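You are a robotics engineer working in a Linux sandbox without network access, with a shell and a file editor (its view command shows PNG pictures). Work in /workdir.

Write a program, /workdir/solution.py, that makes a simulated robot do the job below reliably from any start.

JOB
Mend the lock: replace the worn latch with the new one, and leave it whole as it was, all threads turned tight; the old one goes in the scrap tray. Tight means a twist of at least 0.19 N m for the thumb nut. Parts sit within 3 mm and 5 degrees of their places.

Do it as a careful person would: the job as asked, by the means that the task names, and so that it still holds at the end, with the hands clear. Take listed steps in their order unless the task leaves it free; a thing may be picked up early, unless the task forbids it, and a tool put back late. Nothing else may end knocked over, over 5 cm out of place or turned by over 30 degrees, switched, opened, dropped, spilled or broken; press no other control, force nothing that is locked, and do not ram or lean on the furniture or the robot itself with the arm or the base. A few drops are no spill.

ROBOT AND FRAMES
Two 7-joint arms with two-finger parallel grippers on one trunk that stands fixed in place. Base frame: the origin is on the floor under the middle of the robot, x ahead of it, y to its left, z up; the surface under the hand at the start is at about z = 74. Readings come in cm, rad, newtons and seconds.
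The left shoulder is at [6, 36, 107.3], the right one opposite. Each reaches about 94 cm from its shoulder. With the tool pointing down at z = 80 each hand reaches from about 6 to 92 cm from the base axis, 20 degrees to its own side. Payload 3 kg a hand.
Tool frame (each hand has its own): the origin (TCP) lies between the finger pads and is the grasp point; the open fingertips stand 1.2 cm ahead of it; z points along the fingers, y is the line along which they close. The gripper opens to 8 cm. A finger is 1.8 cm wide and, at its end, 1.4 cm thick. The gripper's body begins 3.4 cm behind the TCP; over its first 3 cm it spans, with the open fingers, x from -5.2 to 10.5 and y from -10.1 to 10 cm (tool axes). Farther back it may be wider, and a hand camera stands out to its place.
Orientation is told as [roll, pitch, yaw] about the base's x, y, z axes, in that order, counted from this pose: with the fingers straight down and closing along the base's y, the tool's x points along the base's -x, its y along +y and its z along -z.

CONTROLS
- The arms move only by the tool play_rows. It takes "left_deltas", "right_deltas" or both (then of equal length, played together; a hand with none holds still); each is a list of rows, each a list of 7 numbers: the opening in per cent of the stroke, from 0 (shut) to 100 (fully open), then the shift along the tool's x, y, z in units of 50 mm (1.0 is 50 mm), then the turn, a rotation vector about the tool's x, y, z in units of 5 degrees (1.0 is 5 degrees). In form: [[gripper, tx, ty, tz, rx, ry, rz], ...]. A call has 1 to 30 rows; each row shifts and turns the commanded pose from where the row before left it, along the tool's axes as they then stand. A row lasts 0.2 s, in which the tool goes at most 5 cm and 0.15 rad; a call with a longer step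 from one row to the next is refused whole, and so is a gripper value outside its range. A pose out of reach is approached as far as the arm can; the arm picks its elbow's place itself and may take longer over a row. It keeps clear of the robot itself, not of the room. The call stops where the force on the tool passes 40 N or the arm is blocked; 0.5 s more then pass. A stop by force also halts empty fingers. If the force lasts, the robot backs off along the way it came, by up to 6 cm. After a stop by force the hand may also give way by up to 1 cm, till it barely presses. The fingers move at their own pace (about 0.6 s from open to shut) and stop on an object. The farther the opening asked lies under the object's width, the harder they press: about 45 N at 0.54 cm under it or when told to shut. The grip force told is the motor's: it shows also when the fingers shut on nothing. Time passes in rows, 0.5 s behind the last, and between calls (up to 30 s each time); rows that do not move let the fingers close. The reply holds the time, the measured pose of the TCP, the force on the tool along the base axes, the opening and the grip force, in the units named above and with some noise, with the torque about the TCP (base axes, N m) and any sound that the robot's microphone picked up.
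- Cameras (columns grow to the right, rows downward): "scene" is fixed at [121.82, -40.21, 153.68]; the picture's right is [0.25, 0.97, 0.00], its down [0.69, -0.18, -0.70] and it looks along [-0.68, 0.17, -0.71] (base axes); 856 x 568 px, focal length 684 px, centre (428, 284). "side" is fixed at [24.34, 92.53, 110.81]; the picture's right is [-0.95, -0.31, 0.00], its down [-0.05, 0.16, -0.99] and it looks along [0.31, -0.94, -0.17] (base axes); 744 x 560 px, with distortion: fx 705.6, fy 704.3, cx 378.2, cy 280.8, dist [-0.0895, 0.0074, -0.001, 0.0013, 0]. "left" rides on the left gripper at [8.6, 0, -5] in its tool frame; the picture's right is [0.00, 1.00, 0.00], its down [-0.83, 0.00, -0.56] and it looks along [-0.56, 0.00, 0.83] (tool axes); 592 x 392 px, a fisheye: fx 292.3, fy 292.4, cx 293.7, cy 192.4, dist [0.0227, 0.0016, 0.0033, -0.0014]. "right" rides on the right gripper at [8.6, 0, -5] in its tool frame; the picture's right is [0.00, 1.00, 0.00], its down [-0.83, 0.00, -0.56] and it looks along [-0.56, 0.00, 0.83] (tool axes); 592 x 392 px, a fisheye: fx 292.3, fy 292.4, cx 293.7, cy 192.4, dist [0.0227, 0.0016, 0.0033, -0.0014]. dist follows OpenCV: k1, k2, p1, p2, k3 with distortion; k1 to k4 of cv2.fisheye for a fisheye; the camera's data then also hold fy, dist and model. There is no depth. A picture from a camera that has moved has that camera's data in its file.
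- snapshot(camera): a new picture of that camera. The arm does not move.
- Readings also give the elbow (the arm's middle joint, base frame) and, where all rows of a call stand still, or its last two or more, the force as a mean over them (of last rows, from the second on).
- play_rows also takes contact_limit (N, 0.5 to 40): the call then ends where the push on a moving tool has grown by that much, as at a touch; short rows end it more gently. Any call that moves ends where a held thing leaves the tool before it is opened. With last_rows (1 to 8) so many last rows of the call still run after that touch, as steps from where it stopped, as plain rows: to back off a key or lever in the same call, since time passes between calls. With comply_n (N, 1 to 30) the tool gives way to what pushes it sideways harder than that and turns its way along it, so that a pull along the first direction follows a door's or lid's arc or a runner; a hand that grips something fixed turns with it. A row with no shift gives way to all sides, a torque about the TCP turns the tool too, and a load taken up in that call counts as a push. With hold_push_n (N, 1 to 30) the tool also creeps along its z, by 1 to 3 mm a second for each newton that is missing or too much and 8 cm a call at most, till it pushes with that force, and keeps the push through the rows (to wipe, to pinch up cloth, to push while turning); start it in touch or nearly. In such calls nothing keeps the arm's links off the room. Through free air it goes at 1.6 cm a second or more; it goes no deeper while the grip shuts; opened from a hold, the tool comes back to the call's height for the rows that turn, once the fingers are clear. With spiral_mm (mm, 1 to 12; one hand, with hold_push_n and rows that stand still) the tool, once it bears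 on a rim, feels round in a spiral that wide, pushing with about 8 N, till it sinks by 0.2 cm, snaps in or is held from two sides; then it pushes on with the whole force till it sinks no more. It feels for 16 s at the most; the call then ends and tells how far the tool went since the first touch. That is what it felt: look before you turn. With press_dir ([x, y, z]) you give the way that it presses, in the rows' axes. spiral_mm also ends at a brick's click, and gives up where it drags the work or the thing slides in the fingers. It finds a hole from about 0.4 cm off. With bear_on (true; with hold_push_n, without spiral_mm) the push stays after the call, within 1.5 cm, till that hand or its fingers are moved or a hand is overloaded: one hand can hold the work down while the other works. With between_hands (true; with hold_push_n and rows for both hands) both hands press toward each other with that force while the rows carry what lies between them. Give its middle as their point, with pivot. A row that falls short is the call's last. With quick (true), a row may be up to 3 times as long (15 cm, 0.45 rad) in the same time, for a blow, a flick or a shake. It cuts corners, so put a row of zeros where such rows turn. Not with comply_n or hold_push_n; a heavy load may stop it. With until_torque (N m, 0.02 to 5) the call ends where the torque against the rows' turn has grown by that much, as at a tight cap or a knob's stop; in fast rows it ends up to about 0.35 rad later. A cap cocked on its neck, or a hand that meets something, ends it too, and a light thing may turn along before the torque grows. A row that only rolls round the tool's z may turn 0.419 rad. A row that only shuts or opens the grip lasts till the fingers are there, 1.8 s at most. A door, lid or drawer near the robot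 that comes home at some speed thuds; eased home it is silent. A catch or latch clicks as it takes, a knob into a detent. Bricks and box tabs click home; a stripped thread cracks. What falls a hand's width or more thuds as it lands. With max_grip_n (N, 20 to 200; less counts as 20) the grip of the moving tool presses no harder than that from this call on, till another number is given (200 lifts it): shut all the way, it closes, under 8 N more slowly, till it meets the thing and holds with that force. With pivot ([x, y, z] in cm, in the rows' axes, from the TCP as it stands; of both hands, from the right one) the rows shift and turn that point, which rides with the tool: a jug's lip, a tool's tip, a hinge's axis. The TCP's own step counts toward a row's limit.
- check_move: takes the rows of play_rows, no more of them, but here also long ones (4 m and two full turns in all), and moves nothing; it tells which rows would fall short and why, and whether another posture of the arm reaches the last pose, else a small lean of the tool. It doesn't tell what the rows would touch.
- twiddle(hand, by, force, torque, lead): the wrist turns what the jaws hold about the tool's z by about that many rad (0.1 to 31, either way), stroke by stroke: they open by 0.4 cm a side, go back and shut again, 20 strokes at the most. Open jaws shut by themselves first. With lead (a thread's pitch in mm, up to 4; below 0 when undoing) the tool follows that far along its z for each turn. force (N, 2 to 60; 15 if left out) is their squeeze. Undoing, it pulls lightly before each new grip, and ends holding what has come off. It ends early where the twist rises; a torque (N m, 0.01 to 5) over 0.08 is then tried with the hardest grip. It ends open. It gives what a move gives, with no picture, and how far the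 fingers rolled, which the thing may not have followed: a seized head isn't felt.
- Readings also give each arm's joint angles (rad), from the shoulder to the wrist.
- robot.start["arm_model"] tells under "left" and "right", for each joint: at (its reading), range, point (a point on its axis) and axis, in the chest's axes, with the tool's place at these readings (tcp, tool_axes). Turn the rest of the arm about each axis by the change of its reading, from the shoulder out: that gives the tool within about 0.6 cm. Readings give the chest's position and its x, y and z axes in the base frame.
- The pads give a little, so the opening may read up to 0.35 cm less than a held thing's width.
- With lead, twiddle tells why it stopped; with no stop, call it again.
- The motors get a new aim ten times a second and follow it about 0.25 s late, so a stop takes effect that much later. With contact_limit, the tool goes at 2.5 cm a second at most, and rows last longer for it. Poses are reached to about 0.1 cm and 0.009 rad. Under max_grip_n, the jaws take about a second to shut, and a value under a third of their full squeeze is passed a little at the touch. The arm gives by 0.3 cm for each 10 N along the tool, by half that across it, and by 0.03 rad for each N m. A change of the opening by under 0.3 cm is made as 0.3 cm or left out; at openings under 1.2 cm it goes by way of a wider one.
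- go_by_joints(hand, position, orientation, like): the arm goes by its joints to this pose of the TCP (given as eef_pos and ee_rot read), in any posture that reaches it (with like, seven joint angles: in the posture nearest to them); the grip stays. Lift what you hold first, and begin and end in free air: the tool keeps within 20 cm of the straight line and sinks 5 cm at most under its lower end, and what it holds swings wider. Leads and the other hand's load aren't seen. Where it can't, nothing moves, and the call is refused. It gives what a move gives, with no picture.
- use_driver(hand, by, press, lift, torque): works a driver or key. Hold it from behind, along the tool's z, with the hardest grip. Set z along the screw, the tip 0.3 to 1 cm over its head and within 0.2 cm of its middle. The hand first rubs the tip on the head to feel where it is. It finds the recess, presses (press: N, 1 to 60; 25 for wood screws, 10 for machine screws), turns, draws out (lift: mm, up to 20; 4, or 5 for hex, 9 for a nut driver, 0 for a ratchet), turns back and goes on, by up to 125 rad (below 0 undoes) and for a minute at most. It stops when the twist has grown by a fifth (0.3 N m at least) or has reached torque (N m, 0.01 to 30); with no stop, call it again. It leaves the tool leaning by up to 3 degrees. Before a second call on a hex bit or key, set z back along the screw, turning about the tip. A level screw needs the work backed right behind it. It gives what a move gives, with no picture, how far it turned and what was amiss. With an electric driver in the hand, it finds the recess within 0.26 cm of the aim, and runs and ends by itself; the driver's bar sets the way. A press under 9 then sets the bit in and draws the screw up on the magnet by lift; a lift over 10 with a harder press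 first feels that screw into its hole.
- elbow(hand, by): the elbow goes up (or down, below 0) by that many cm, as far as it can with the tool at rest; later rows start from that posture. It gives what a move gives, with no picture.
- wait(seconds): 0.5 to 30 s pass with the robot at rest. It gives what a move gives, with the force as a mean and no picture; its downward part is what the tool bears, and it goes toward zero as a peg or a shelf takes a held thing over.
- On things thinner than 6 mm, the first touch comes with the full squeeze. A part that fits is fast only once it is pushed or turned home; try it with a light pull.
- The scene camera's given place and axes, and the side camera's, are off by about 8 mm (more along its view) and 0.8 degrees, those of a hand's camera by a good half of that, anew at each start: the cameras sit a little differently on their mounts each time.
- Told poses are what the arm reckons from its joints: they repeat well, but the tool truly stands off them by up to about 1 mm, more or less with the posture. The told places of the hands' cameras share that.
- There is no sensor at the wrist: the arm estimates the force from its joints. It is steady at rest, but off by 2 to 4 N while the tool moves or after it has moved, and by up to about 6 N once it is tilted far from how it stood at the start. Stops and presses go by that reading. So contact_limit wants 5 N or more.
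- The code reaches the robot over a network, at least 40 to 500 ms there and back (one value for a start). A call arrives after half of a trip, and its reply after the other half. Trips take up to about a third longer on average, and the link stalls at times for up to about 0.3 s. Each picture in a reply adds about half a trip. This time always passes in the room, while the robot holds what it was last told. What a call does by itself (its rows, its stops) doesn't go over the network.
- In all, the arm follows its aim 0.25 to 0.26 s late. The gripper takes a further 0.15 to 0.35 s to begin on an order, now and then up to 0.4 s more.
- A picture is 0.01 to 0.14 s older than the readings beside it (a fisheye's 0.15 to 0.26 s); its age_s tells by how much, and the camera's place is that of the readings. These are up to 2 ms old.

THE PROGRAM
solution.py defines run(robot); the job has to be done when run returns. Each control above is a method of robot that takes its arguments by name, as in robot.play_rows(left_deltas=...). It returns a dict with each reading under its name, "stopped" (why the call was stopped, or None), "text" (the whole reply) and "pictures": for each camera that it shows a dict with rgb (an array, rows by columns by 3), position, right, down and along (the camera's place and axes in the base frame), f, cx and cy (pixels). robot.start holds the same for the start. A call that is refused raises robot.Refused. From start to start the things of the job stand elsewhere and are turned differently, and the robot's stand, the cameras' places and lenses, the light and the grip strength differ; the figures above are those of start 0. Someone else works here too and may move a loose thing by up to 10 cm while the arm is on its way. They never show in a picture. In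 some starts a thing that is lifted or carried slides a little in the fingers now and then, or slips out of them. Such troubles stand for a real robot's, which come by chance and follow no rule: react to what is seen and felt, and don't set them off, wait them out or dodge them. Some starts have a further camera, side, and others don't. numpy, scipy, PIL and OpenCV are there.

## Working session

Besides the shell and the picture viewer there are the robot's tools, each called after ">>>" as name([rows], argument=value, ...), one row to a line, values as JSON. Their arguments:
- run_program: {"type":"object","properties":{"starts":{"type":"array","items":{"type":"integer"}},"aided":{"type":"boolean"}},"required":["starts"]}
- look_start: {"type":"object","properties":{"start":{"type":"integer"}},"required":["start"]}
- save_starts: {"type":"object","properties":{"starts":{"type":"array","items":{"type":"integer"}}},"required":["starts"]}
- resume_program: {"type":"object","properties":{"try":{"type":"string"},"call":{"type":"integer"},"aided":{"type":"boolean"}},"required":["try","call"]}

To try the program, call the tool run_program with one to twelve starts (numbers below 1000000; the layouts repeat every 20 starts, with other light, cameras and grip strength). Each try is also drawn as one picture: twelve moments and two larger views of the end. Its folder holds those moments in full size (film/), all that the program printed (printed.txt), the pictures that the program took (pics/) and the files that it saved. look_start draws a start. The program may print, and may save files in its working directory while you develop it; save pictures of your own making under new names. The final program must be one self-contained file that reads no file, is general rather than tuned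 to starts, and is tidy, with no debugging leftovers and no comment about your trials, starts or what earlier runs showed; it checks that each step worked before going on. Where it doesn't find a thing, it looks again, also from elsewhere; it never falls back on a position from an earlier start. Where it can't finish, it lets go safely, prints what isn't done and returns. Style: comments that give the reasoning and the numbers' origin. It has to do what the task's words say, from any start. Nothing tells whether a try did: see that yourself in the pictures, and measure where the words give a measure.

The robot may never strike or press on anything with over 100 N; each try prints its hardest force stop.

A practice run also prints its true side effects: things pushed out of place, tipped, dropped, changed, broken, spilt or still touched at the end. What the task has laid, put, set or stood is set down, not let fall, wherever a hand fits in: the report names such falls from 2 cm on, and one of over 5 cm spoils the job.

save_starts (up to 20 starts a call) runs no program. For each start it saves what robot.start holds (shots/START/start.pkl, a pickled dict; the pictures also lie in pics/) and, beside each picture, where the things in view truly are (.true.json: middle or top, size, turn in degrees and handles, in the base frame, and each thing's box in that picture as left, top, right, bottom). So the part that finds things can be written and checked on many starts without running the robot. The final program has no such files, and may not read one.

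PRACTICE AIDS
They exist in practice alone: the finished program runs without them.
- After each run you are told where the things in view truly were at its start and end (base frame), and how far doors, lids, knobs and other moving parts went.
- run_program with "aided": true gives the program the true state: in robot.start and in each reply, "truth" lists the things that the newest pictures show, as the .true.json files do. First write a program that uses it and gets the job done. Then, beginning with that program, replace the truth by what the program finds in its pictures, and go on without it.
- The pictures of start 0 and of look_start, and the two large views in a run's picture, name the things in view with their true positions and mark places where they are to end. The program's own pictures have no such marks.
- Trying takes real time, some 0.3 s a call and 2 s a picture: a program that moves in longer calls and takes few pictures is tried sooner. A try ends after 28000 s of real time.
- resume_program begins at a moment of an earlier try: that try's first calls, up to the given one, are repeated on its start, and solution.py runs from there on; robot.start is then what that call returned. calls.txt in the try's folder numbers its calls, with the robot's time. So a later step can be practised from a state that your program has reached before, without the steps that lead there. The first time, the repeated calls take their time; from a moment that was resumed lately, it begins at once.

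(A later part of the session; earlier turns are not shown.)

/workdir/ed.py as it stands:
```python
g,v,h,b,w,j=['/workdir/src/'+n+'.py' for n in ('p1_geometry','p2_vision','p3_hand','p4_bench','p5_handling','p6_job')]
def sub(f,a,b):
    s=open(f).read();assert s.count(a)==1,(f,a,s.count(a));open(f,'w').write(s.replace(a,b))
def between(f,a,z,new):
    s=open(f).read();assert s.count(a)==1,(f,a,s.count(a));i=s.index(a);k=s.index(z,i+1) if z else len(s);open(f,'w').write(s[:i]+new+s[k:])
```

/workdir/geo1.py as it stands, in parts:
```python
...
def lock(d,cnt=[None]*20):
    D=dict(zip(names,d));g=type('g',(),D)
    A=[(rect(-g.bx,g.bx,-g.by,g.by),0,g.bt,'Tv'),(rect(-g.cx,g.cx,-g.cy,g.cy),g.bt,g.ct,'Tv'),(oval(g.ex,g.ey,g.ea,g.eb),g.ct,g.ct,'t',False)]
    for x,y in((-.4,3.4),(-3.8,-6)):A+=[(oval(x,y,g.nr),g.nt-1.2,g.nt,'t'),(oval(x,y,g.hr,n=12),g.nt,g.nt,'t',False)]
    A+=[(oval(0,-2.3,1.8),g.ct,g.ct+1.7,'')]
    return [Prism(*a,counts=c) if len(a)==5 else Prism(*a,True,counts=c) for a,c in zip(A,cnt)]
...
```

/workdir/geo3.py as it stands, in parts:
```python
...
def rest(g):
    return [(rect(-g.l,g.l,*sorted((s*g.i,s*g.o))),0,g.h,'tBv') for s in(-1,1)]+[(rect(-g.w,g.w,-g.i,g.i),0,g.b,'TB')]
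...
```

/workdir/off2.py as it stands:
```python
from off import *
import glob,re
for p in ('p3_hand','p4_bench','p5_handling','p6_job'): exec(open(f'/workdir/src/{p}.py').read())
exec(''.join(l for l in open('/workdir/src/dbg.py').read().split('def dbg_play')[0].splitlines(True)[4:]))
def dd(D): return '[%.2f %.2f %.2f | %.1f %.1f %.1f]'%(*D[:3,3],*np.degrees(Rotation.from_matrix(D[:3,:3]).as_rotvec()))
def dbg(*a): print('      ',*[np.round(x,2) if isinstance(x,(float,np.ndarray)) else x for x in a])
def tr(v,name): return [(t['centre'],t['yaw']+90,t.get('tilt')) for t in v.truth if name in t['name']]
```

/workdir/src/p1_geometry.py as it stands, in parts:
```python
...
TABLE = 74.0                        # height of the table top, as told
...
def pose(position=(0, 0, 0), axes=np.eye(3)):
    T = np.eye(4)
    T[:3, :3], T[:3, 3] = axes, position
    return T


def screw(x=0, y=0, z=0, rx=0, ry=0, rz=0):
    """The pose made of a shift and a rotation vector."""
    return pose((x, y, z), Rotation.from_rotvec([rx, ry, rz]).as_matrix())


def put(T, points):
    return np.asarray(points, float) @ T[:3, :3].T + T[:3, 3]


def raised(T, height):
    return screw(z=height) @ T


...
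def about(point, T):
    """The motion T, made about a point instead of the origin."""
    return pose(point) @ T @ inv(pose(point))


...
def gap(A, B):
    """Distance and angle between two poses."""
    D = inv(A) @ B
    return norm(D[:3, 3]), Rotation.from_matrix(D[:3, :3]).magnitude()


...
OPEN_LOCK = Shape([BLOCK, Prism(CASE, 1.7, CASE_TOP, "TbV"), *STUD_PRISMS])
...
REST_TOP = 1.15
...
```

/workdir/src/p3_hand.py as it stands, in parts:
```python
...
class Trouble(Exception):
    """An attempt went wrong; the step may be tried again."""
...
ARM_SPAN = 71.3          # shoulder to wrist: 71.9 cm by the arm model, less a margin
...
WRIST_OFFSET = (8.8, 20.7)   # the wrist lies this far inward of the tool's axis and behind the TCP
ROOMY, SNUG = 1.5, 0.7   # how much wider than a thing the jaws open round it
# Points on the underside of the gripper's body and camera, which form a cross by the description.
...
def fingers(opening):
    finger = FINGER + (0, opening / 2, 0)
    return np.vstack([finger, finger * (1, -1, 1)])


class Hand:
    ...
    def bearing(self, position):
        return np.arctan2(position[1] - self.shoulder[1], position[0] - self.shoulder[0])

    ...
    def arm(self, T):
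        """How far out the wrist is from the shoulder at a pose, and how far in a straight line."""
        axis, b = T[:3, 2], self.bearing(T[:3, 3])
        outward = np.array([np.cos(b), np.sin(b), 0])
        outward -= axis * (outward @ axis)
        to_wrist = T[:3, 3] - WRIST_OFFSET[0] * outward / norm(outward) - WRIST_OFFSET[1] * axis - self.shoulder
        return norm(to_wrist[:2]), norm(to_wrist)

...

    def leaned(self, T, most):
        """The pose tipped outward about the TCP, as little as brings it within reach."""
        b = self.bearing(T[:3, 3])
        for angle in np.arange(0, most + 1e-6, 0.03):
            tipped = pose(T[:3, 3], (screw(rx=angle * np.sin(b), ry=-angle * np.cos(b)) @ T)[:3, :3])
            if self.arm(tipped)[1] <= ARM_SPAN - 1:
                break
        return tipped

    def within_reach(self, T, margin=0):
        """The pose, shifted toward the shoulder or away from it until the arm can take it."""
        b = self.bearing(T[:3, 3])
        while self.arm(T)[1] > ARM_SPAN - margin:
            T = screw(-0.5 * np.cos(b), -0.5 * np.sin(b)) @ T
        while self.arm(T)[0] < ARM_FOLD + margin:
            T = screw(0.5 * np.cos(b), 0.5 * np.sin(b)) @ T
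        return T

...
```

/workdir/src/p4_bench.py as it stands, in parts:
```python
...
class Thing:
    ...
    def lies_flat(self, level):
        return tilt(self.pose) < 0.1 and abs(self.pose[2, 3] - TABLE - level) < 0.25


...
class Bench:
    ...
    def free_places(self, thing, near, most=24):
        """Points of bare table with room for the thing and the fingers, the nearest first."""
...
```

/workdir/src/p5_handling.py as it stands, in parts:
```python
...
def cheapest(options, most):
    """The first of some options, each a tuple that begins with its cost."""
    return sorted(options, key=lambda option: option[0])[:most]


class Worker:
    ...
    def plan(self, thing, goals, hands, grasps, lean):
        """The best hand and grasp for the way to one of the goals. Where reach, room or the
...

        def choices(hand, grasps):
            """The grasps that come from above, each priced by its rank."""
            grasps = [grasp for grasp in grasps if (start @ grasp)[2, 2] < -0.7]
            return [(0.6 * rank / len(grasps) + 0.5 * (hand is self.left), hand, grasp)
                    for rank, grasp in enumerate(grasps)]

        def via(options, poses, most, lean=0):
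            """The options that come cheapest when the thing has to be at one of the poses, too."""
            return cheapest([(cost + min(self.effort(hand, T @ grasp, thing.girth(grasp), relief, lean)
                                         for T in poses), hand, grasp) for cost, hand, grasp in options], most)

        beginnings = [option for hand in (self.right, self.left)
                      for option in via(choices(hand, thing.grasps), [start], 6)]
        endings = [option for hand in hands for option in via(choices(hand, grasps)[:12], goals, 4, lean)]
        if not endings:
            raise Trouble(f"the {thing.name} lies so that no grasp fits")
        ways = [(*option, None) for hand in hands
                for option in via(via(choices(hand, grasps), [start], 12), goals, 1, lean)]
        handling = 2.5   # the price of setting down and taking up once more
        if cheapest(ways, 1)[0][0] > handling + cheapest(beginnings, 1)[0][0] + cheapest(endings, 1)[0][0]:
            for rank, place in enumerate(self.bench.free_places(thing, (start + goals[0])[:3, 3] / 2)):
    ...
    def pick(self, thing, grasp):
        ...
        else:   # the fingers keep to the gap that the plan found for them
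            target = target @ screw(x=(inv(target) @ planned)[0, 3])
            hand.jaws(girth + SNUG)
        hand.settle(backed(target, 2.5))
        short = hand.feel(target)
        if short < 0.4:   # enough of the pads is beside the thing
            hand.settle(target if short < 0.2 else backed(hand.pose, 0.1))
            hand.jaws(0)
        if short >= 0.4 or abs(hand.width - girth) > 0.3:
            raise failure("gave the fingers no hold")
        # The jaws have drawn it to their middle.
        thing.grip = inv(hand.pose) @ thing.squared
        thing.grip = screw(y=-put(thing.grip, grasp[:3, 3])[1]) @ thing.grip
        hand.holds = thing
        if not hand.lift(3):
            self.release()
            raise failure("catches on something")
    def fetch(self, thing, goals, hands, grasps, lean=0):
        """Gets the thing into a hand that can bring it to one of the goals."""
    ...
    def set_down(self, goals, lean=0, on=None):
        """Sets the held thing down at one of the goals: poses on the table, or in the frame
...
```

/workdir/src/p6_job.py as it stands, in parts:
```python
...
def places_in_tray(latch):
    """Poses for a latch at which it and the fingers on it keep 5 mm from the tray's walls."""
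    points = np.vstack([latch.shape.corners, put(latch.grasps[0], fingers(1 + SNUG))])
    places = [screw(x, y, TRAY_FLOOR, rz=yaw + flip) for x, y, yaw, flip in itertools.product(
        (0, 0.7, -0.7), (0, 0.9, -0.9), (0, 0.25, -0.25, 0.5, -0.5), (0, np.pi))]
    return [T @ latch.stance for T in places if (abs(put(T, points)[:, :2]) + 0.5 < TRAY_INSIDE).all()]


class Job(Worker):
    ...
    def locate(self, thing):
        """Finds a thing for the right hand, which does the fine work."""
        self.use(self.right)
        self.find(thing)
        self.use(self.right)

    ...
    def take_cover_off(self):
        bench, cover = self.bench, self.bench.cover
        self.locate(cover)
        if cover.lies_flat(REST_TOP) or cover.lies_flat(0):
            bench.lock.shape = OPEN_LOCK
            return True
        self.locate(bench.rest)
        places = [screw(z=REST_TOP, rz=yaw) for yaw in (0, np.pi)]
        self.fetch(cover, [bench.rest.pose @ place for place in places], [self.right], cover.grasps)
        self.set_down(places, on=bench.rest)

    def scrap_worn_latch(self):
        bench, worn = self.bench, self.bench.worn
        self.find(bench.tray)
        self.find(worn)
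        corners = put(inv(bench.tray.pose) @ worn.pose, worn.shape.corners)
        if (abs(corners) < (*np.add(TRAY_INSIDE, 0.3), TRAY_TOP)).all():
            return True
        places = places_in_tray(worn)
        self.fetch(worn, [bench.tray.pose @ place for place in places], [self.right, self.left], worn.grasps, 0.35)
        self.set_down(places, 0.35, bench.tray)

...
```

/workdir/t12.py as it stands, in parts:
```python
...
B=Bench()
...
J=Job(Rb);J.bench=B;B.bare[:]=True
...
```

```bash
cd /workdir && grep -n "calibrated\|DROP\|TROUBLE\|plan\|STEP" runs/023_start41/log.txt | cut -c1-200; echo; grep -n -B14 -A3 -m1 "TROUBLE the new latch gave" runs/023_start41/log.txt | cut -c1-260; echo; grep -n -B14 -A3 -m1 "TROUBLE the new latch gave" runs/023_start50/log.txt | cut -c1-260
```

```text
1:   0.0 STEP find the lock
23:  44.0 calibrated right (58.99 -10.95 73.97 y0.0 t0.0) [0.91, 0.91, 0.91, 0.9, 0.9, 0.9, 0.91] [-0.24 0.28 -0.15 | -0.6 0.4 0.2]
24:  44.0 STEP take the first thumb nut off
104: 171.9 TROUBLE the thumb nut slipped out of the fingers
177: 277.0 STEP take the second thumb nut off
276: 427.5 STEP take the cover off
290: 444.0 plan cover (58.96 -10.95 78.00 y0.0 t0.1) cost 0.0 right [-0.09 -2.24 1.90 | 0.0 0.0 0.0] stop None
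305: 465.4 DROP cover
307: 466.6 TROUBLE the cover slipped out of the fingers
397: 608.2 calibrated left (59.02 -10.86 73.97 y-0.1 t0.1) [0.52, 0.52, 0.52, 0.52, 0.55, 0.52, 0.52] [0.29 -0.37 -0.68 | 0.6 -0.2 0.2]
398: 608.2 TROUBLE the left camera's pictures do not fit the lock
482: 746.8 calibrated left (59.01 -10.86 73.97 y-0.1 t0.1) [0.55, 0.56, 0.56, 0.55, 0.54, 0.54, 0.54] [0.35 -0.31 -0.69 | 0.7 -0.4 0.1]
483: 746.8 TROUBLE the left camera's pictures do not fit the lock
531: 818.5 plan cover (60.78 -26.48 75.49 y0.3 t3.7) cost 0.0 right [-0.09 -2.24 1.90 | 0.0 0.0 0.0] stop None
548: 839.0 DROP cover
550: 840.3 TROUBLE the cover slipped out of the fingers
567: 863.2 STEP put the worn latch in the scrap tray
580: 880.2 plan worn latch (61.18 -7.84 76.20 y0.0 t0.0) cost 1.009 left [0.00 -1.40 1.45 | 0.0 0.0 -90.0] stop None
592: 911.7 calibrated left (59.00 -11.02 73.97 y-0.1 t0.0) [0.86, 0.86, 0.86, 0.86, 0.86, 0.86, 0.86] [0.46 -0.44 -0.36 | 0.6 -0.6 -0.1]
608: 934.3 DROP worn latch
610: 935.5 TROUBLE the worn latch slipped out of the fingers
634: 972.2 plan worn latch (69.83 -2.86 73.99 y25.9 t0.0) cost 0.708 left [0.00 -0.60 1.45 | 0.0 0.0 -90.0] stop None
654: 997.1 DROP worn latch
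656: 998.1 TROUBLE the worn latch slipped out of the fingers
674:1019.8 STEP fit the new latch
682:1047.3 plan new latch (45.76 7.00 74.00 y-106.7 t0.0) cost 0.497 right [0.00 -1.40 1.45 | 0.0 0.0 90.0] stop None
696:1069.5 DROP new latch
698:1070.7 TROUBLE the new latch slipped out of the fingers
717:1099.2 plan new latch (55.12 -2.62 78.17 y97.8 t87.3) cost 0.1 right [0.90 -1.80 0.55 | -69.3 69.3 -69.3] stop None
730:1130.0 DROP new latch
732:1131.2 TROUBLE the new latch slipped out of the fingers
749:1161.3 plan new latch (53.56 14.87 73.99 y-94.6 t0.0) cost 0.497 right [0.00 -1.40 1.45 | 0.0 0.0 90.0] stop None
767:1185.6 DROP new latch
769:1186.9 TROUBLE the new latch slipped out of the fingers
781:1199.3 plan new latch (60.73 -7.84 77.40 y6.0 t40.3) cost 0.437 right [0.00 -1.40 1.45 | 0.0 0.0 90.0] stop None
795:1227.0 TROUBLE the new latch gave the fingers no hold
807:1239.9 plan new latch (60.64 -7.75 77.40 y6.4 t49.2) cost 0.579 right [-0.90 -2.00 0.55 | -69.3 -69.3 69.3] stop None
820:1266.9 TROUBLE the new latch gave the fingers no hold
832:1280.2 plan new latch (60.69 -7.68 77.42 y5.8 t45.9) cost 0.732 right [-0.90 -2.60 0.55 | -69.3 -69.3 69.3] stop None
847:1310.0 TROUBLE the new latch gave the fingers no hold
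858:1323.0 plan new latch (60.74 -7.68 77.41 y5.2 t40.3) cost 0.698 right [0.00 2.60 1.90 | 0.0 0.0 90.0] stop None
870:1338.9 TROUBLE the new latch gave the fingers no hold
882:1351.3 plan new latch (60.62 -7.82 77.47 y6.7 t48.7) cost 0.793 right [-0.90 -3.00 0.55 | -69.3 -69.3 69.3] stop None
894:1377.8 TROUBLE the new latch gave the fingers no hold
906:1390.9 plan new latch (60.67 -7.74 77.30 y8.4 t50.0) cost 4.478 right [-0.90 -1.40 0.55 | -69.3 -69.3 69.3] stop None
920:1419.3 TROUBLE the new latch gave the fingers no hold
932:1432.2 plan new latch (60.62 -7.80 77.32 y13.1 t53.8) cost 8.484 right [-0.90 -1.40 0.55 | -69.3 -69.3 69.3] stop None
942:1457.0 TROUBLE the new latch gave the fingers no hold
953:1469.9 plan new latch (60.52 -7.85 77.49 y8.6 t55.4) cost 4.565 right [-0.90 -2.00 0.55 | -69.3 -69.3 69.3] stop None
965:1485.7 TROUBLE the new latch gave the fingers no hold
976:1498.3 plan new latch (60.66 -7.79 77.31 y12.5 t53.7) cost 8.611 right [-0.90 -0.80 0.55 | -69.3 -69.3 69.3] stop None
985:1511.3 TROUBLE the new latch gave the fingers no hold
997:1524.0 plan new latch (60.61 -7.82 77.38 y9.5 t51.5) cost 8.744 right [-0.90 -0.20 0.55 | -69.3 -69.3 69.3] stop None
1006:1545.8 TROUBLE the new latch gave the fingers no hold
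1018:1557.7 plan new latch (60.64 -7.84 77.48 y6.0 t48.7) cost 4.794 right [-0.90 -3.00 0.55 | -69.3 -69.3 69.3] stop None
1032:1585.9 TROUBLE the new latch gave the fingers no hold

781-1199.3 plan new latch (60.73 -7.84 77.40 y6.0 t40.3) cost 0.437 right [0.00 -1.40 1.45 | 0.0 0.0 90.0] stop None
782-1213.1   #606 r 1  [60.93, -8.25, 90.24] [0.0, 0.002, 1.173] F [-0.6, -0.2, -0.5] tz -0.01 w 8.0 0.1 el 130.29 j 0.848 -0.332  
783-1215.3   #607 r 8  [61.08, -9.3, 85.65] [-0.003, -0.066, 1.618] F [-0.1, 0.9, -0.4] tz 0.01 w 8.0 0.1 el 127.69 j 0.866 -0.745  
784-1215.3   #608 LOOK 154 new l[61.3, -7.8, 78.0] y3.0 t47 lock [62.1, -35.5, 76.2] y0.0 t0 thumb[37.5, 1.9, 74.9] y32.0 t0 thumb[41.0, -16.0, 74.9] y-26.0 t0 worn [70.7, 10.7, 75.2] y-11.0 t0 scrap[70.8, 11.3, 75.5] y-12.0 t0 cover[62.0, -35.5, 74.6] y0.0 t0
785-1215.3    recognise new latch (60.70 -7.75 77.40 y5.9 t40.3) 0.81
786-1217.2   #609 r 1  [61.08, -9.29, 85.65] [-0.003, -0.066, 1.618] F [-0.1, 1.0, -0.4] tz 0.01 w 1.71 0.1 el 127.69 j 0.866 -0.745  
787-1218.5   #610 r 3  [61.16, -9.56, 81.07] [0.003, -0.077, 1.618] F [0.2, -0.7, -0.6] tz 0.0 w 1.71 0.1 el 125.0 j 0.803 -0.717  
788-1219.3   #611 r 1  [61.15, -9.45, 81.16] [-0.006, -0.068, 1.611] F [1.7, 0.1, -0.6] tz 0.03 w 1.71 0.2 el 125.2 j 0.796 -0.7  
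789-1220.1   #612 r 1  [61.13, -9.5, 81.03] [0.007, -0.07, 1.618] F [-0.4, 2.6, -0.5] tz -0.03 w 1.71 0.2 el 125.0 j 0.801 -0.717  
790-1223.3   #613 r 13 {'contact_limit': 6} [61.14, -9.33, 78.58] [-0.002, -0.068, 1.611] F [1.1, 0.7, -0.3] tz -0.05 w 1.71 0.2 el 123.8 j 0.75 -0.682  
791-1224.2   #614 r 1  [61.12, -9.29, 78.6] [-0.004, -0.077, 1.622] F [0.3, 2.2, -0.4] tz -0.07 w 1.71 0.0 el 123.7 j 0.754 -0.696  
792-1225.0   #615 r 1  [61.12, -9.27, 78.62] [0.007, -0.07, 1.611] F [-1.0, 1.2, 0.3] tz -0.08 w 1.71 0.1 el 123.7 j 0.754 -0.691  
793-1225.8   #616 r 1  [61.08, -9.38, 78.6] [-0.002, -0.068, 1.611] F [-0.8, 1.2, -1.7] tz -0.07 w 1.71 0.0 el 123.8 j 0.75 -0.684  
794-1227.0   #617 r 1  [61.09, -9.37, 78.61] [-0.002, -0.068, 1.613] F [-0.6, 0.6, -1.2] tz -0.01 w 1.45 40.2 el 123.8 j 0.75 -0.686  
795:1227.0 TROUBLE the new latch gave the fingers no hold
796-1228.3   #618 r 1  [61.08, -9.37, 78.61] [-0.002, -0.068, 1.613] F [-0.6, 0.9, -1.2] tz -0.06 w 2.16 0.0 el 123.8 j 0.75 -0.686  
797-1230.5   #619 r 8  [61.09, -9.39, 82.97] [-0.002, -0.068, 1.613] F [-1.3, 0.4, -0.4] tz 0.01 w 2.16 0.1 el 126.29 j 0.82 -0.721  
798-1232.1   #620 r 1  [61.08, -9.36, 82.98] [-0.002, -0.068, 1.613] F [-1.2, 0.5, -0.3] tz 0.01 w 7.96 0.0 el 126.3 j 0.82 -0.721  

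335- 559.5 plan new latch (52.09 22.65 74.02 y113.5 t0.0) cost 0.813 right [0.00 -1.40 1.45 | 0.0 0.0 90.0] stop None
336- 562.0   #288 r 1  [51.91, 22.18, 85.88] [0.0, -0.002, 1.611] F [-0.9, -0.8, 2.0] tz -0.06 w 8.01 0.0 el 117.6 j 0.859 -0.34  
337- 566.4   #289 r 18  [53.41, 23.22, 82.52] [0.002, -0.005, -2.733] F [0.2, -0.2, 1.2] tz 0.03 w 8.01 0.1 el 112.0 j 1.037 -2.26  
338- 566.4   #290 LOOK 46 new l[52.1, 22.6, 74.8] y113.0 t0 lock [61.9, -30.5, 76.2] y0.0 t0 thumb[43.9, -1.0, 74.9] y-24.0 t0 thumb[44.1, -13.0, 74.9] y-26.0 t0 worn [72.9, 19.2, 75.2] y-9.0 t0 scrap[72.7, 19.4, 75.5] y-23.0 t0
339- 566.4    recognise new latch (52.09 22.60 74.02 y113.4 t0.0) 0.798
340- 568.3   #291 r 1  [53.41, 23.22, 82.53] [0.002, -0.005, -2.733] F [0.0, -0.2, 1.0] tz 0.03 w 2.52 0.0 el 112.0 j 1.037 -2.26  
341- 569.6   #292 r 3  [53.39, 23.2, 77.9] [0.002, 0.001, -2.733] F [-1.3, -1.7, 1.4] tz 0.09 w 2.52 0.1 el 109.81 j 0.988 -2.26  
342- 570.5   #293 r 1  [53.41, 23.16, 78.04] [0.0, 0.003, -2.733] F [-0.2, -1.3, 0.9] tz 0.02 w 2.52 0.0 el 109.9 j 0.99 -2.258  
343- 571.5   #294 r 1  [53.33, 23.07, 77.93] [0.0, 0.003, -2.733] F [-0.6, 0.0, 0.5] tz 0.19 w 2.52 0.1 el 109.91 j 0.988 -2.255  
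344- 574.8   #295 r 13 {'contact_limit': 6} [53.44, 23.19, 75.5] [0.0, 0.003, -2.733] F [-0.2, -2.1, 1.6] tz 0.3 w 2.52 0.0 el 108.41 j 0.963 -2.267  
345- 575.7   #296 r 1  [53.38, 23.14, 75.51] [-0.007, -0.007, -2.733] F [-0.3, -2.4, 1.7] tz 0.1 w 2.52 0.1 el 108.29 j 0.969 -2.274  
346- 576.6   #297 r 1  [53.36, 23.13, 75.36] [0.002, 0.003, -2.733] F [0.7, -0.2, 1.6] tz 0.05 w 2.52 0.1 el 108.4 j 0.962 -2.264  
347- 577.6   #298 r 1  [53.35, 23.12, 75.51] [0.0, 0.003, -2.733] F [0.8, -1.2, -0.6] tz 0.27 w 2.52 0.0 el 108.49 j 0.963 -2.264  
348- 578.9   #299 r 1  [53.33, 23.21, 75.51] [0.002, -0.005, -2.733] F [1.0, 0.2, 1.2] tz 0.02 w 0.0 30.0 el 108.29 j 0.963 -2.272  
349: 578.9 TROUBLE the new latch gave the fingers no hold
350- 580.0   #300 r 1  [53.34, 23.19, 75.5] [0.002, 0.0, -2.733] F [0.0, 0.0, -0.1] tz 0.03 w 0.6 0.1 el 108.39 j 0.962 -2.267  
351- 583.3   #301 r 13  [53.39, 23.15, 83.06] [0.002, 0.0, -2.733] F [-1.0, -1.4, -0.1] tz -0.05 w 0.6 0.1 el 112.5 j 1.035 -2.255  
352- 585.3   #302 r 1  [53.37, 23.16, 83.04] [0.002, 0.0, -2.733] F [-1.3, -1.6, 0.3] tz -0.05 w 7.96 0.0 el 112.41 j 1.035 -2.257  
```

```bash
cd /workdir && grep -n "calibrated\|DROP\|TROUBLE\|plan\|STEP" runs/023_start43/log.txt | cut -c1-200 | head -24; grep LOOK runs/023_start43/log.txt | tail -1 | cut -c1-400;  grep LOOK runs/023_start41/log.txt | tail -1 | cut -c1-400
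```

```text
1:   0.0 STEP find the lock
23:  43.3 calibrated right (64.03 -6.02 74.00 y-0.1 t0.1) [0.9, 0.9, 0.9, 0.9, 0.9, 0.5, 0.9] [-0.19 0.58 -0.93 | -0.2 -0.5 0.4]
24:  43.3 STEP take the first thumb nut off
105: 172.8 TROUBLE the thumb nut slipped out of the fingers
138: 217.9 TROUBLE the thumb nut slipped out of the fingers
185: 284.8 STEP take the second thumb nut off
291: 448.7 STEP take the cover off
305: 465.2 plan cover (64.00 -6.01 78.01 y-0.1 t0.0) cost 0.0 right [-0.09 -2.24 1.90 | 0.0 0.0 0.0] stop None
324: 489.7 DROP cover
326: 490.9 TROUBLE the cover slipped out of the fingers
342: 509.7 STEP put the worn latch in the scrap tray
355: 525.9 plan worn latch (66.23 -2.91 76.21 y-0.1 t0.0) cost 12.854 left [0.00 -1.40 1.45 | 0.0 0.0 -90.0] stop None
367: 557.6 calibrated left (64.05 -6.05 74.00 y-0.1 t0.1) [0.83, 0.83, 0.83, 0.83, 0.83, 0.83, 0.83] [0.43 0.07 0.49 | -0.2 -0.0 0.0]
383: 580.8 DROP worn latch
385: 582.0 TROUBLE the worn latch slipped out of the fingers
409: 620.0 plan worn latch (81.65 0.49 74.00 y-3.3 t0.0) cost inf right [0.00 -1.40 1.45 | 0.0 0.0 90.0] stop None
410: 620.0 TROUBLE the worn latch is out of reach
426: 640.4 plan worn latch (81.68 0.49 74.01 y-3.3 t0.0) cost inf right [0.00 -1.40 1.45 | 0.0 0.0 90.0] stop None
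427: 640.4 TROUBLE the worn latch is out of reach
443: 660.7 plan worn latch (81.65 0.50 74.00 y-3.2 t0.0) cost inf right [0.00 -1.40 1.45 | 0.0 0.0 90.0] stop None
444: 660.7 TROUBLE the worn latch is out of reach
460: 681.3 plan worn latch (81.67 0.53 74.01 y-3.2 t0.0) cost inf right [0.00 -1.40 1.45 | 0.0 0.0 90.0] stop None
461: 681.3 TROUBLE the worn latch is out of reach
478: 702.2 plan worn latch (81.67 0.53 74.00 y-3.2 t0.0) cost inf right [0.00 -1.40 1.45 | 0.0 0.0 90.0] stop None
 867.0   #472 LOOK 104 new l[56.9, 18.5, 74.8] y181.0 t0 lock [66.9, -30.5, 76.2] y0.0 t0 thumb[48.4, 2.0, 74.9] y249.0 t0 thumb[50.0, -10.0, 74.9] y262.0 t0 worn [81.6, 0.6, 74.8] y-3.0 t0 scrap[86.6, 13.4, 75.5] y2.0 t0 cover[67.0, -30.5, 74.6] y0.0 t0
1574.4   #778 LOOK 184 new l[61.3, -7.8, 78.0] y3.0 t47 lock [62.1, -35.5, 76.2] y0.0 t0 thumb[37.5, 1.9, 74.9] y32.0 t0 thumb[41.0, -16.0, 74.9] y-26.0 t0 worn [70.7, 10.7, 75.2] y-11.0 t0 scrap[70.8, 11.3, 75.5] y-12.0 t0 cover[62.0, -35.5, 74.6] y0.0 t0
```

```bash
cd /workdir && sed -n 307,531p runs/023_start41/log.txt | grep -v "  #[0-9]* [rl] " | cut -c1-150 | head -70; grep -n "plan new" runs/023_start50/log.txt | cut -c1-150
```

```text
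 466.6 TROUBLE the cover slipped out of the fingers
 472.5   #271 LOOK 35 new l[45.8, 7.0, 74.8] y253.0 t0 lock [60.8, -26.6, 76.5] y0.0 t4 thumb[37.5, 1.9, 74.9] y32.0 t0 thumb[41.0, -16.0, 74.9] y-26.
 476.2   #273 LOOK 36 new l[45.8, 7.0, 74.8] y253.0 t0 lock [60.8, -26.6, 76.5] y0.0 t4 thumb[37.5, 1.9, 74.9] y32.0 t0 thumb[41.0, -16.0, 74.9] y-26.
 476.2    expected cover (60.76 -30.33 78.00 y0.2 t0.0) 0.102
 476.2    searched cover (60.80 -26.51 75.52 y0.3 t3.6) 0.96
 476.2    flat (60.86 -26.52 75.15 y-0.1 t0.0) 0.641
 485.0   #275 LOOK 37 new l[45.8, 7.0, 74.8] y253.0 t0 lock [60.8, -26.6, 76.5] y0.0 t4 thumb[37.5, 1.9, 74.9] y32.0 t0 thumb[41.0, -16.0, 74.9] y-26.
 488.7   #277 LOOK 38 new l[45.8, 7.0, 74.8] y253.0 t0 lock [60.8, -26.6, 76.5] y0.0 t4 thumb[37.5, 1.9, 74.9] y32.0 t0 thumb[41.0, -16.0, 74.9] y-26.
 488.7    expected cover (60.79 -26.48 75.46 y0.2 t3.6) 0.932
 488.7    flat (60.86 -26.55 75.16 y-0.4 t0.0) 0.49
 493.4   #279 LOOK 39 new l[45.8, 7.0, 74.8] y253.0 t0 lock [60.8, -26.6, 76.5] y0.0 t4 thumb[37.5, 1.9, 74.9] y32.0 t0 thumb[41.0, -16.0, 74.9] y-26.
 497.1   #281 LOOK 40 new l[45.8, 7.0, 74.8] y253.0 t0 lock [60.8, -26.6, 76.5] y0.0 t4 thumb[37.5, 1.9, 74.9] y32.0 t0 thumb[41.0, -16.0, 74.9] y-26.
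 497.1    expected cover rest (61.97 -35.46 74.00 y-0.1 t0.3) 0.461
 497.1    searched cover rest (61.97 -35.46 74.00 y179.9 t0.3) 0.474
 500.8   #283 LOOK 41 new l[45.8, 7.0, 74.8] y253.0 t0 lock [60.8, -26.6, 76.5] y0.0 t4 thumb[37.5, 1.9, 74.9] y32.0 t0 thumb[41.0, -16.0, 74.9] y-26.
 504.0   #285 LOOK 42 new l[45.8, 7.0, 74.8] y253.0 t0 lock [60.8, -26.6, 76.5] y0.0 t4 thumb[37.5, 1.9, 74.9] y32.0 t0 thumb[41.0, -16.0, 74.9] y-26.
 507.6   #287 LOOK 43 new l[45.8, 7.0, 74.8] y253.0 t0 lock [60.8, -26.6, 76.5] y0.0 t4 thumb[37.5, 1.9, 74.9] y32.0 t0 thumb[41.0, -16.0, 74.9] y-26.
 507.6    expected cover rest (62.02 -35.44 74.00 y0.0 t0.0) 0.465
 507.6    searched cover rest (62.02 -35.44 74.00 y0.0 t0.0) 0.465
 511.3   #289 LOOK 44 new l[45.8, 7.0, 74.8] y253.0 t0 lock [60.8, -26.6, 76.5] y0.0 t4 thumb[37.5, 1.9, 74.9] y32.0 t0 thumb[41.0, -16.0, 74.9] y-26.
 516.4   #291 LOOK 45 new l[45.8, 7.0, 74.8] y253.0 t0 lock [60.8, -26.6, 76.5] y0.0 t4 thumb[37.5, 1.9, 74.9] y32.0 t0 thumb[41.0, -16.0, 74.9] y-26.
 520.1   #293 LOOK 46 new l[45.8, 7.0, 74.8] y253.0 t0 lock [60.8, -26.6, 76.5] y0.0 t4 thumb[37.5, 1.9, 74.9] y32.0 t0 thumb[41.0, -16.0, 74.9] y-26.
 520.1    expected cover rest (61.99 -35.44 74.00 y0.0 t0.0) 0.452
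 520.1    searched cover rest (61.99 -35.44 74.00 y0.0 t0.0) 0.452
 525.1   #295 LOOK 47 new l[45.8, 7.0, 74.8] y253.0 t0 lock [60.8, -26.6, 76.5] y0.0 t4 thumb[37.5, 1.9, 74.9] y32.0 t0 thumb[41.0, -16.0, 74.9] y-26.
 529.8   #297 LOOK 48 new l[45.8, 7.0, 74.8] y253.0 t0 lock [60.8, -26.6, 76.5] y0.0 t4 thumb[37.5, 1.9, 74.9] y32.0 t0 thumb[41.0, -16.0, 74.9] y-26.
 533.5   #299 LOOK 49 new l[45.8, 7.0, 74.8] y253.0 t0 lock [60.8, -26.6, 76.5] y0.0 t4 thumb[37.5, 1.9, 74.9] y32.0 t0 thumb[41.0, -16.0, 74.9] y-26.
 533.5    expected cover rest (61.98 -35.44 73.99 y0.0 t0.0) 0.465
 533.5    searched cover rest (61.98 -35.44 73.99 y0.0 t0.0) 0.465
 538.2   #301 LOOK 50 new l[45.8, 7.0, 74.8] y253.0 t0 lock [60.8, -26.6, 76.5] y0.0 t4 thumb[37.5, 1.9, 74.9] y32.0 t0 thumb[41.0, -16.0, 74.9] y-26.
 541.9   #303 LOOK 51 new l[45.8, 7.0, 74.8] y253.0 t0 lock [60.8, -26.6, 76.5] y0.0 t4 thumb[37.5, 1.9, 74.9] y32.0 t0 thumb[41.0, -16.0, 74.9] y-26.
 541.9    expected cover rest (58.80 -2.24 74.00 y78.9 t0.0) 0.069
 541.9    searched cover rest (58.80 -2.24 74.00 y78.9 t0.0) 0.069
 546.2   #305 LOOK 52 new l[45.8, 7.0, 74.8] y253.0 t0 lock [60.8, -26.6, 76.5] y0.0 t4 thumb[37.5, 1.9, 74.9] y32.0 t0 thumb[41.0, -16.0, 74.9] y-26.
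 549.9   #307 LOOK 53 new l[45.8, 7.0, 74.8] y253.0 t0 lock [60.8, -26.6, 76.5] y0.0 t4 thumb[37.5, 1.9, 74.9] y32.0 t0 thumb[41.0, -16.0, 74.9] y-26.
 549.9    expected cover rest (54.70 -7.86 74.54 y5.7 t0.8) 0.159
 549.9    searched cover rest (54.70 -7.86 74.54 y5.7 t0.8) 0.159
 554.0   #309 LOOK 54 new l[45.8, 7.0, 74.8] y253.0 t0 lock [60.8, -26.6, 76.5] y0.0 t4 thumb[37.5, 1.9, 74.9] y32.0 t0 thumb[41.0, -16.0, 74.9] y-26.
 558.2   #311 LOOK 55 new l[45.8, 7.0, 74.8] y253.0 t0 lock [60.8, -26.6, 76.5] y0.0 t4 thumb[37.5, 1.9, 74.9] y32.0 t0 thumb[41.0, -16.0, 74.9] y-26.
 561.8   #313 LOOK 56 new l[45.8, 7.0, 74.8] y253.0 t0 lock [60.8, -26.6, 76.5] y0.0 t4 thumb[37.5, 1.9, 74.9] y32.0 t0 thumb[41.0, -16.0, 74.9] y-26.
 561.8    expected cover rest (62.01 -35.44 73.99 y0.0 t0.0) 0.452
 561.8    searched cover rest (62.01 -35.44 73.99 y0.0 t0.0) 0.452
 566.6   #315 LOOK 57 new l[45.8, 7.0, 74.8] y253.0 t0 lock [60.8, -26.6, 76.5] y0.0 t4 thumb[37.5, 1.9, 74.9] y32.0 t0 thumb[41.0, -16.0, 74.9] y-26.
 570.3   #317 LOOK 58 new l[45.8, 7.0, 74.8] y253.0 t0 lock [60.8, -26.6, 76.5] y0.0 t4 thumb[37.5, 1.9, 74.9] y32.0 t0 thumb[41.0, -16.0, 74.9] y-26.
 570.3    expected cover rest (57.44 -6.14 74.00 y-3.5 t0.0) 0.177
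 570.3    searched cover rest (57.44 -6.14 74.00 y-3.5 t0.0) 0.177
 574.4   #319 LOOK 59 new l[45.8, 7.0, 74.8] y253.0 t0 lock [60.8, -26.6, 76.5] y0.0 t4 thumb[37.5, 1.9, 74.9] y32.0 t0 thumb[41.0, -16.0, 74.9] y-26.
 578.0   #321 LOOK 60 new l[45.8, 7.0, 74.8] y253.0 t0 lock [60.8, -26.6, 76.5] y0.0 t4 thumb[37.5, 1.9, 74.9] y32.0 t0 thumb[41.0, -16.0, 74.9] y-26.
 578.0    expected cover rest (53.32 -1.01 74.00 y-116.7 t0.0) 0.056
 578.0    searched cover rest (53.70 -6.99 74.52 y169.4 t2.7) 0.102
 590.4   #324 LOOK 61 new l[45.8, 7.0, 74.8] y253.0 t0 lock [60.8, -26.6, 76.5] y0.0 t4 thumb[37.5, 1.9, 74.9] y32.0 t0 thumb[41.0, -16.0, 74.9] y-26.
 594.3   #326 LOOK 62 new l[45.8, 7.0, 74.8] y253.0 t0 lock [60.8, -26.6, 76.5] y0.0 t4 thumb[37.5, 1.9, 74.9] y32.0 t0 thumb[41.0, -16.0, 74.9] y-26.
 598.2   #328 LOOK 63 new l[45.8, 7.0, 74.8] y253.0 t0 lock [60.8, -26.6, 76.5] y0.0 t4 thumb[37.5, 1.9, 74.9] y32.0 t0 thumb[41.0, -16.0, 74.9] y-26.
 602.1   #330 LOOK 64 new l[45.8, 7.0, 74.8] y253.0 t0 lock [60.8, -26.6, 76.5] y0.0 t4 thumb[37.5, 1.9, 74.9] y32.0 t0 thumb[41.0, -16.0, 74.9] y-26.
 608.2   #332 LOOK 65 new l[45.8, 7.0, 74.8] y253.0 t0 lock [60.8, -26.6, 76.5] y0.0 t4 thumb[37.5, 1.9, 74.9] y32.0 t0 thumb[41.0, -16.0, 74.9] y-26.
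 608.2 calibrated left (59.02 -10.86 73.97 y-0.1 t0.1) [0.52, 0.52, 0.52, 0.52, 0.55, 0.52, 0.52] [0.29 -0.37 -0.68 | 0.6 -0.2 0.2]
 608.2 TROUBLE the left camera's pictures do not fit the lock
 623.9   #338 LOOK 66 new l[45.8, 7.0, 74.8] y253.0 t0 lock [60.8, -26.6, 76.5] y0.0 t4 thumb[37.5, 1.9, 74.9] y32.0 t0 thumb[41.0, -16.0, 74.9] y-26.
 627.6   #340 LOOK 67 new l[45.8, 7.0, 74.8] y253.0 t0 lock [60.8, -26.6, 76.5] y0.0 t4 thumb[37.5, 1.9, 74.9] y32.0 t0 thumb[41.0, -16.0, 74.9] y-26.
 627.6    expected cover (60.80 -26.47 75.45 y0.3 t3.7) 0.933
 627.6    flat (60.88 -26.55 75.16 y-0.5 t0.0) 0.508
 632.4   #342 LOOK 68 new l[45.8, 7.0, 74.8] y253.0 t0 lock [60.8, -26.6, 76.5] y0.0 t4 thumb[37.5, 1.9, 74.9] y32.0 t0 thumb[41.0, -16.0, 74.9] y-26.
 636.0   #344 LOOK 69 new l[45.8, 7.0, 74.8] y253.0 t0 lock [60.8, -26.6, 76.5] y0.0 t4 thumb[37.5, 1.9, 74.9] y32.0 t0 thumb[41.0, -16.0, 74.9] y-26.
 636.0    expected cover rest (62.01 -35.46 74.00 y0.1 t0.0) 0.485
 636.0    searched cover rest (62.01 -35.46 74.00 y0.1 t0.0) 0.485
 639.6   #346 LOOK 70 new l[45.8, 7.0, 74.8] y253.0 t0 lock [60.8, -26.6, 76.5] y0.0 t4 thumb[37.5, 1.9, 74.9] y32.0 t0 thumb[41.0, -16.0, 74.9] y-26.
 642.8   #348 LOOK 71 new l[45.8, 7.0, 74.8] y253.0 t0 lock [60.8, -26.6, 76.5] y0.0 t4 thumb[37.5, 1.9, 74.9] y32.0 t0 thumb[41.0, -16.0, 74.9] y-26.
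 646.4   #350 LOOK 72 new l[45.8, 7.0, 74.8] y253.0 t0 lock [60.8, -26.6, 76.5] y0.0 t4 thumb[37.5, 1.9, 74.9] y32.0 t0 thumb[41.0, -16.0, 74.9] y-26.
 646.4    expected cover rest (61.94 -35.48 73.86 y0.1 t1.0) 0.464
 646.4    searched cover rest (61.94 -35.48 73.86 y0.1 t1.0) 0.464
335: 559.5 plan new latch (52.09 22.65 74.02 y113.5 t0.0) cost 0.813 right [0.00 -1.40 1.45 | 0.0 0.0 90.0] stop None
366: 615.8 plan new latch (48.92 31.87 74.00 y111.1 t0.0) cost 3.498 left [0.00 -1.40 1.45 | 0.0 0.0 90.0] stop (44.00 11.00 74.00 y90.0 t0.0)
397: 674.7 plan new latch (44.19 11.02 74.01 y90.2 t0.0) cost 0.498 right [0.00 -1.40 1.45 | 0.0 0.0 90.0] stop None
433: 737.9 plan new latch (51.22 8.08 74.00 y82.6 t0.0) cost 0.64 right [0.00 -1.40 1.45 | 0.0 0.0 90.0] stop None
460: 784.0 plan new latch (60.31 -2.66 77.65 y-51.5 t84.4) cost 0.492 right [-0.90 -2.00 0.55 | -69.3 -69.3 69.3] stop None
501: 857.5 plan new latch (42.46 11.18 74.00 y-13.5 t0.0) cost 0.498 right [0.00 -1.40 1.45 | 0.0 0.0 90.0] stop None
```

```bash
cd /workdir && python3 - <<'EOF'
from ed import *
between(h,"    def leaned(self","    def within_reach",'''    def leaned(self, T, most):
        """The pose tipped outward, as little as brings it within reach, with the fingers no lower."""
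        b = self.bearing(T[:3, 3])
        for angle in np.arange(0, most + 1e-6, 0.03):
            tipped = about(T[:3, 3], screw(rx=angle * np.sin(b), ry=-angle * np.cos(b))) @ T
            if self.arm(tipped)[1] <= ARM_SPAN - 1:
                break
        tips = fingers(1 + SNUG)   # as on a latch's stem
        return raised(tipped, put(T, tips)[:, 2].min() - put(tipped, tips)[:, 2].min())

''')
sub(h,"ROOMY, SNUG = 1.5, 0.7   # how","FAR_LEAN = 0.35          # the tool may lean this much for a place that it can't reach upright\nROOMY, SNUG = 1.5, 0.7   # how")
between(w,"        def choices(hand, grasps):","        def via(",'''        def choices(hand, grasps, lean=0):
            """The grasps that come from above, each priced by its rank and the lean that it needs."""
            grasps = [grasp for grasp in grasps if (start @ grasp)[2, 2] < -0.7]
            leaning = [inv(start) @ hand.leaned(start @ grasp, lean) for grasp in grasps]
            return [(0.6 * rank / len(grasps) + 8 * gap(grasp, grasps[rank])[1] + 0.5 * (hand is self.left), hand, grasp)
                    for rank, grasp in enumerate(leaning)]

''')
sub(w,"via(choices(hand, thing.grasps), [start], 6)","via(choices(hand, thing.grasps, FAR_LEAN), [start], 6)")
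sub(w,"if short >= 0.4 or abs(hand.width - girth) > 0.3:","# A stem that is caught on its corners is 5 mm wider, and held all the same.\n        if short >= 0.4 or not -0.45 < hand.width - girth < 0.6:")
sub(j,"worn.grasps, 0.35)","worn.grasps, FAR_LEAN)")
sub(j,"self.set_down(places, 0.35, bench.tray)","self.set_down(places, FAR_LEAN, bench.tray)")
between(j,"        if cover.lies_flat(REST_TOP) or","    def scrap_worn_latch",'''        if cover.lies_flat(REST_TOP) or cover.lies_flat(0):
            bench.lock.shape = OPEN_LOCK
            return True
        if bench.lock.shape is not OPEN_LOCK:   # later, a fallen cover may hide the rest
            self.locate(bench.rest)
        places = [screw(z=REST_TOP, rz=yaw) for yaw in (0, np.pi)]
        self.fetch(cover, [bench.rest.pose @ place for place in places], [self.right], cover.grasps)
        bench.lock.shape = OPEN_LOCK
        self.set_down(places, on=bench.rest)

''')
EOF
cat >> t12.py <<'EOF'
B.tray.pose=screw(86.4,13.3,74)
for p in ((81.65,.5,0),(81.65,.5,1.5),(86,3,2.5)):
    B.worn.pose=screw(*p[:2],74,rz=p[2])
    t=time.time();J.plan(B.worn,[B.tray.pose@p for p in places_in_tray(B.worn)],[J.right,J.left],B.worn.grasps,.35);print(time.time()-t)
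EOF
python3 t12.py | grep -A1 plan; grep -n "STOP" runs/023_start{41,51}/log.txt | grep -v "contact_limit\|until_torque" | cut -c1-330
```

```text
       plan worn latch (61.20 -11.80 76.20 y0.0 t0.0) cost 1.01 left [0.00 -1.40 1.45 | 0.0 0.0 -90.0] stop None
2.1226754188537598
       plan worn latch (61.20 -11.80 76.20 y0.0 t0.0) cost inf right [0.00 -1.40 1.45 | 0.0 0.0 90.0] stop None
runs/023_start41/log.txt:103: 171.9   #96 r 27  [56.59, -7.48, 83.02] [0.0, 0.003, -2.904] F [1.1, 0.0, 1.2] tz -0.03 w 0.0 30.8 el 125.29 j 1.009 -2.251 STOP stopped in row 5 (right hand): the held thing left the tool; the commanded pose is now the measured one 
runs/023_start41/log.txt:964:1485.7   #740 r 1  [61.2, -9.88, 78.69] [0.0, -0.061, 1.635] F [0.6, 1.1, 0.8] tz -0.03 w 1.45 40.1 el 125.7 j 0.595 -0.822 STOP stopped in row 1 (right hand): the force on the tool passed its limit at 40 N (the readings are from after the stops so far: 1, the hardest at 40 N
runs/023_start51/log.txt:453: 784.7   #366 r 1  [74.73, -11.03, 75.33] [0.002, -0.086, 1.225] F [-2.3, -1.5, 2.5] tz 0.0 w 1.15 43.6 el 113.41 j 0.752 -0.51 STOP stopped in row 1 (right hand): the force on the tool passed its limit at 40 N (the readings are from after the stops so far: 1, the hardest at 40 NTraceback (most recent call last):
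  File "/workdir/t12.py", line 19, in <module>
    t=time.time();J.plan(B.worn,[B.tray.pose@p for p in places_in_tray(B.worn)],[J.right,J.left],B.worn.grasps,.35);print(time.time()-t)
                  ~~~~~~^^^^^^^^^^^^^^^^^^^^^^^^^^^^^^^^^^^^^^^^^^^^^^^^^^^^^^^^^^^^^^^^^^^^^^^^^^^^^^^^^^^^^^^^^^^
  File "<string>", line 236, in plan
off2.Trouble: the worn latch is out of reach
```

```bash
cd /workdir && python3 - <<'EOF'
from ed import *
between(w,"        beginnings = [option for hand","        cost, hand, grasp, stop = cheapest(ways, 1)[0]",'''        ways = [(*option, None) for hand in hands
                for option in via(via(choices(hand, grasps), [start], 12), goals, 1, lean)]
        if not ways:
            raise Trouble(f"the {thing.name} lies so that no grasp fits")
        handling = 2.5   # the price of setting down and taking up once more
        if cheapest(ways, 1)[0][0] > handling:
            beginnings = [option for hand in (self.right, self.left)
                          for option in via(choices(hand, thing.grasps, FAR_LEAN), [start], 6)]
            endings = [option for hand in hands for option in via(choices(hand, grasps), goals, 4, lean)]
            for rank, place in enumerate(self.bench.free_places(thing, (start + goals[0])[:3, 3] / 2)):
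                for yaw in np.arange(8) * np.pi / 4:
                    stop = screw(*place, TABLE, rz=yaw) @ thing.stance
                    cost, hand, grasp = via(beginnings, [stop], 1)[0]
                    cost += handling + 0.03 * rank + via(endings, [stop], 1)[0][0]
                    ways.append((cost, hand, grasp, stop))
''')
EOF
python3 t12.py | grep -A1 plan
```

```text
       plan worn latch (61.20 -11.80 76.20 y0.0 t0.0) cost 1.01 left [0.00 -1.40 1.45 | 0.0 0.0 -90.0] stop None
1.047989845275879
       plan worn latch (61.20 -11.80 76.20 y0.0 t0.0) cost 8.47 right [0.00 -1.40 1.45 | 0.0 0.0 90.0] stop (68.00 5.00 74.00 y-90.0 t0.0)
7.31508731842041
       plan worn latch (61.20 -11.80 76.20 y0.0 t0.0) cost 1.01 left [0.00 -1.40 1.45 | 0.0 0.0 -90.0] stop None
0.950707197189331
       plan worn latch (61.20 -11.80 76.20 y0.0 t0.0) cost 1.69 right [0.00 -1.40 1.45 | 0.0 0.0 90.0] stop None
0.9940683841705322
       plan new latch (50.00 10.00 74.00 y0.0 t0.0) cost 0.5 right [0.00 -1.40 1.45 | 0.0 0.0 90.0] stop None
0.003743410110473633
       plan new latch (50.00 10.00 74.00 y171.9 t0.0) cost 3.01 right [-0.00 -1.40 1.45 | 0.0 0.0 -90.0] stop (50.00 5.00 74.00 y90.0 t0.0)
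1.7475855350494385
       plan new latch (60.00 35.00 74.00 y0.0 t0.0) cost 3.51 left [0.00 -1.40 1.45 | 0.0 0.0 -90.0] stop (62.00 11.00 74.00 y0.0 t0.0)
1.5999763011932373
       plan new latch (45.00 -30.00 74.00 y114.6 t0.0) cost 2.56 right [0.00 -1.40 1.45 | 0.0 0.0 90.0] stop None
1.3334612846374512
       plan worn latch (81.65 0.50 74.00 y0.0 t0.0) cost 10.1 right [0.00 -4.40 1.99 | -5.7 -14.2 89.5] stop (71.00 8.00 74.00 y-45.0 t0.0)
8.374406814575195
       plan worn latch (81.65 0.50 74.00 y85.9 t0.0) cost 9.87 right [-0.00 2.60 2.27 | -12.9 3.3 89.6] stop (71.00 8.00 74.00 y90.0 t0.0)
8.714715480804443
       plan worn latch (86.00 3.00 74.00 y143.2 t0.0) cost inf right [0.00 -1.40 1.45 | 0.0 0.0 90.0] stop NoneTraceback (most recent call last):
  File "/workdir/t12.py", line 26, in <module>
    t=time.time();J.plan(B.worn,[B.tray.pose@p for p in places_in_tray(B.worn)],[J.right,J.left],B.worn.grasps,.35);print(time.time()-t)
                  ~~~~~~^^^^^^^^^^^^^^^^^^^^^^^^^^^^^^^^^^^^^^^^^^^^^^^^^^^^^^^^^^^^^^^^^^^^^^^^^^^^^^^^^^^^^^^^^^^
  File "<string>", line 237, in plan
off2.Trouble: the worn latch is out of reach
```

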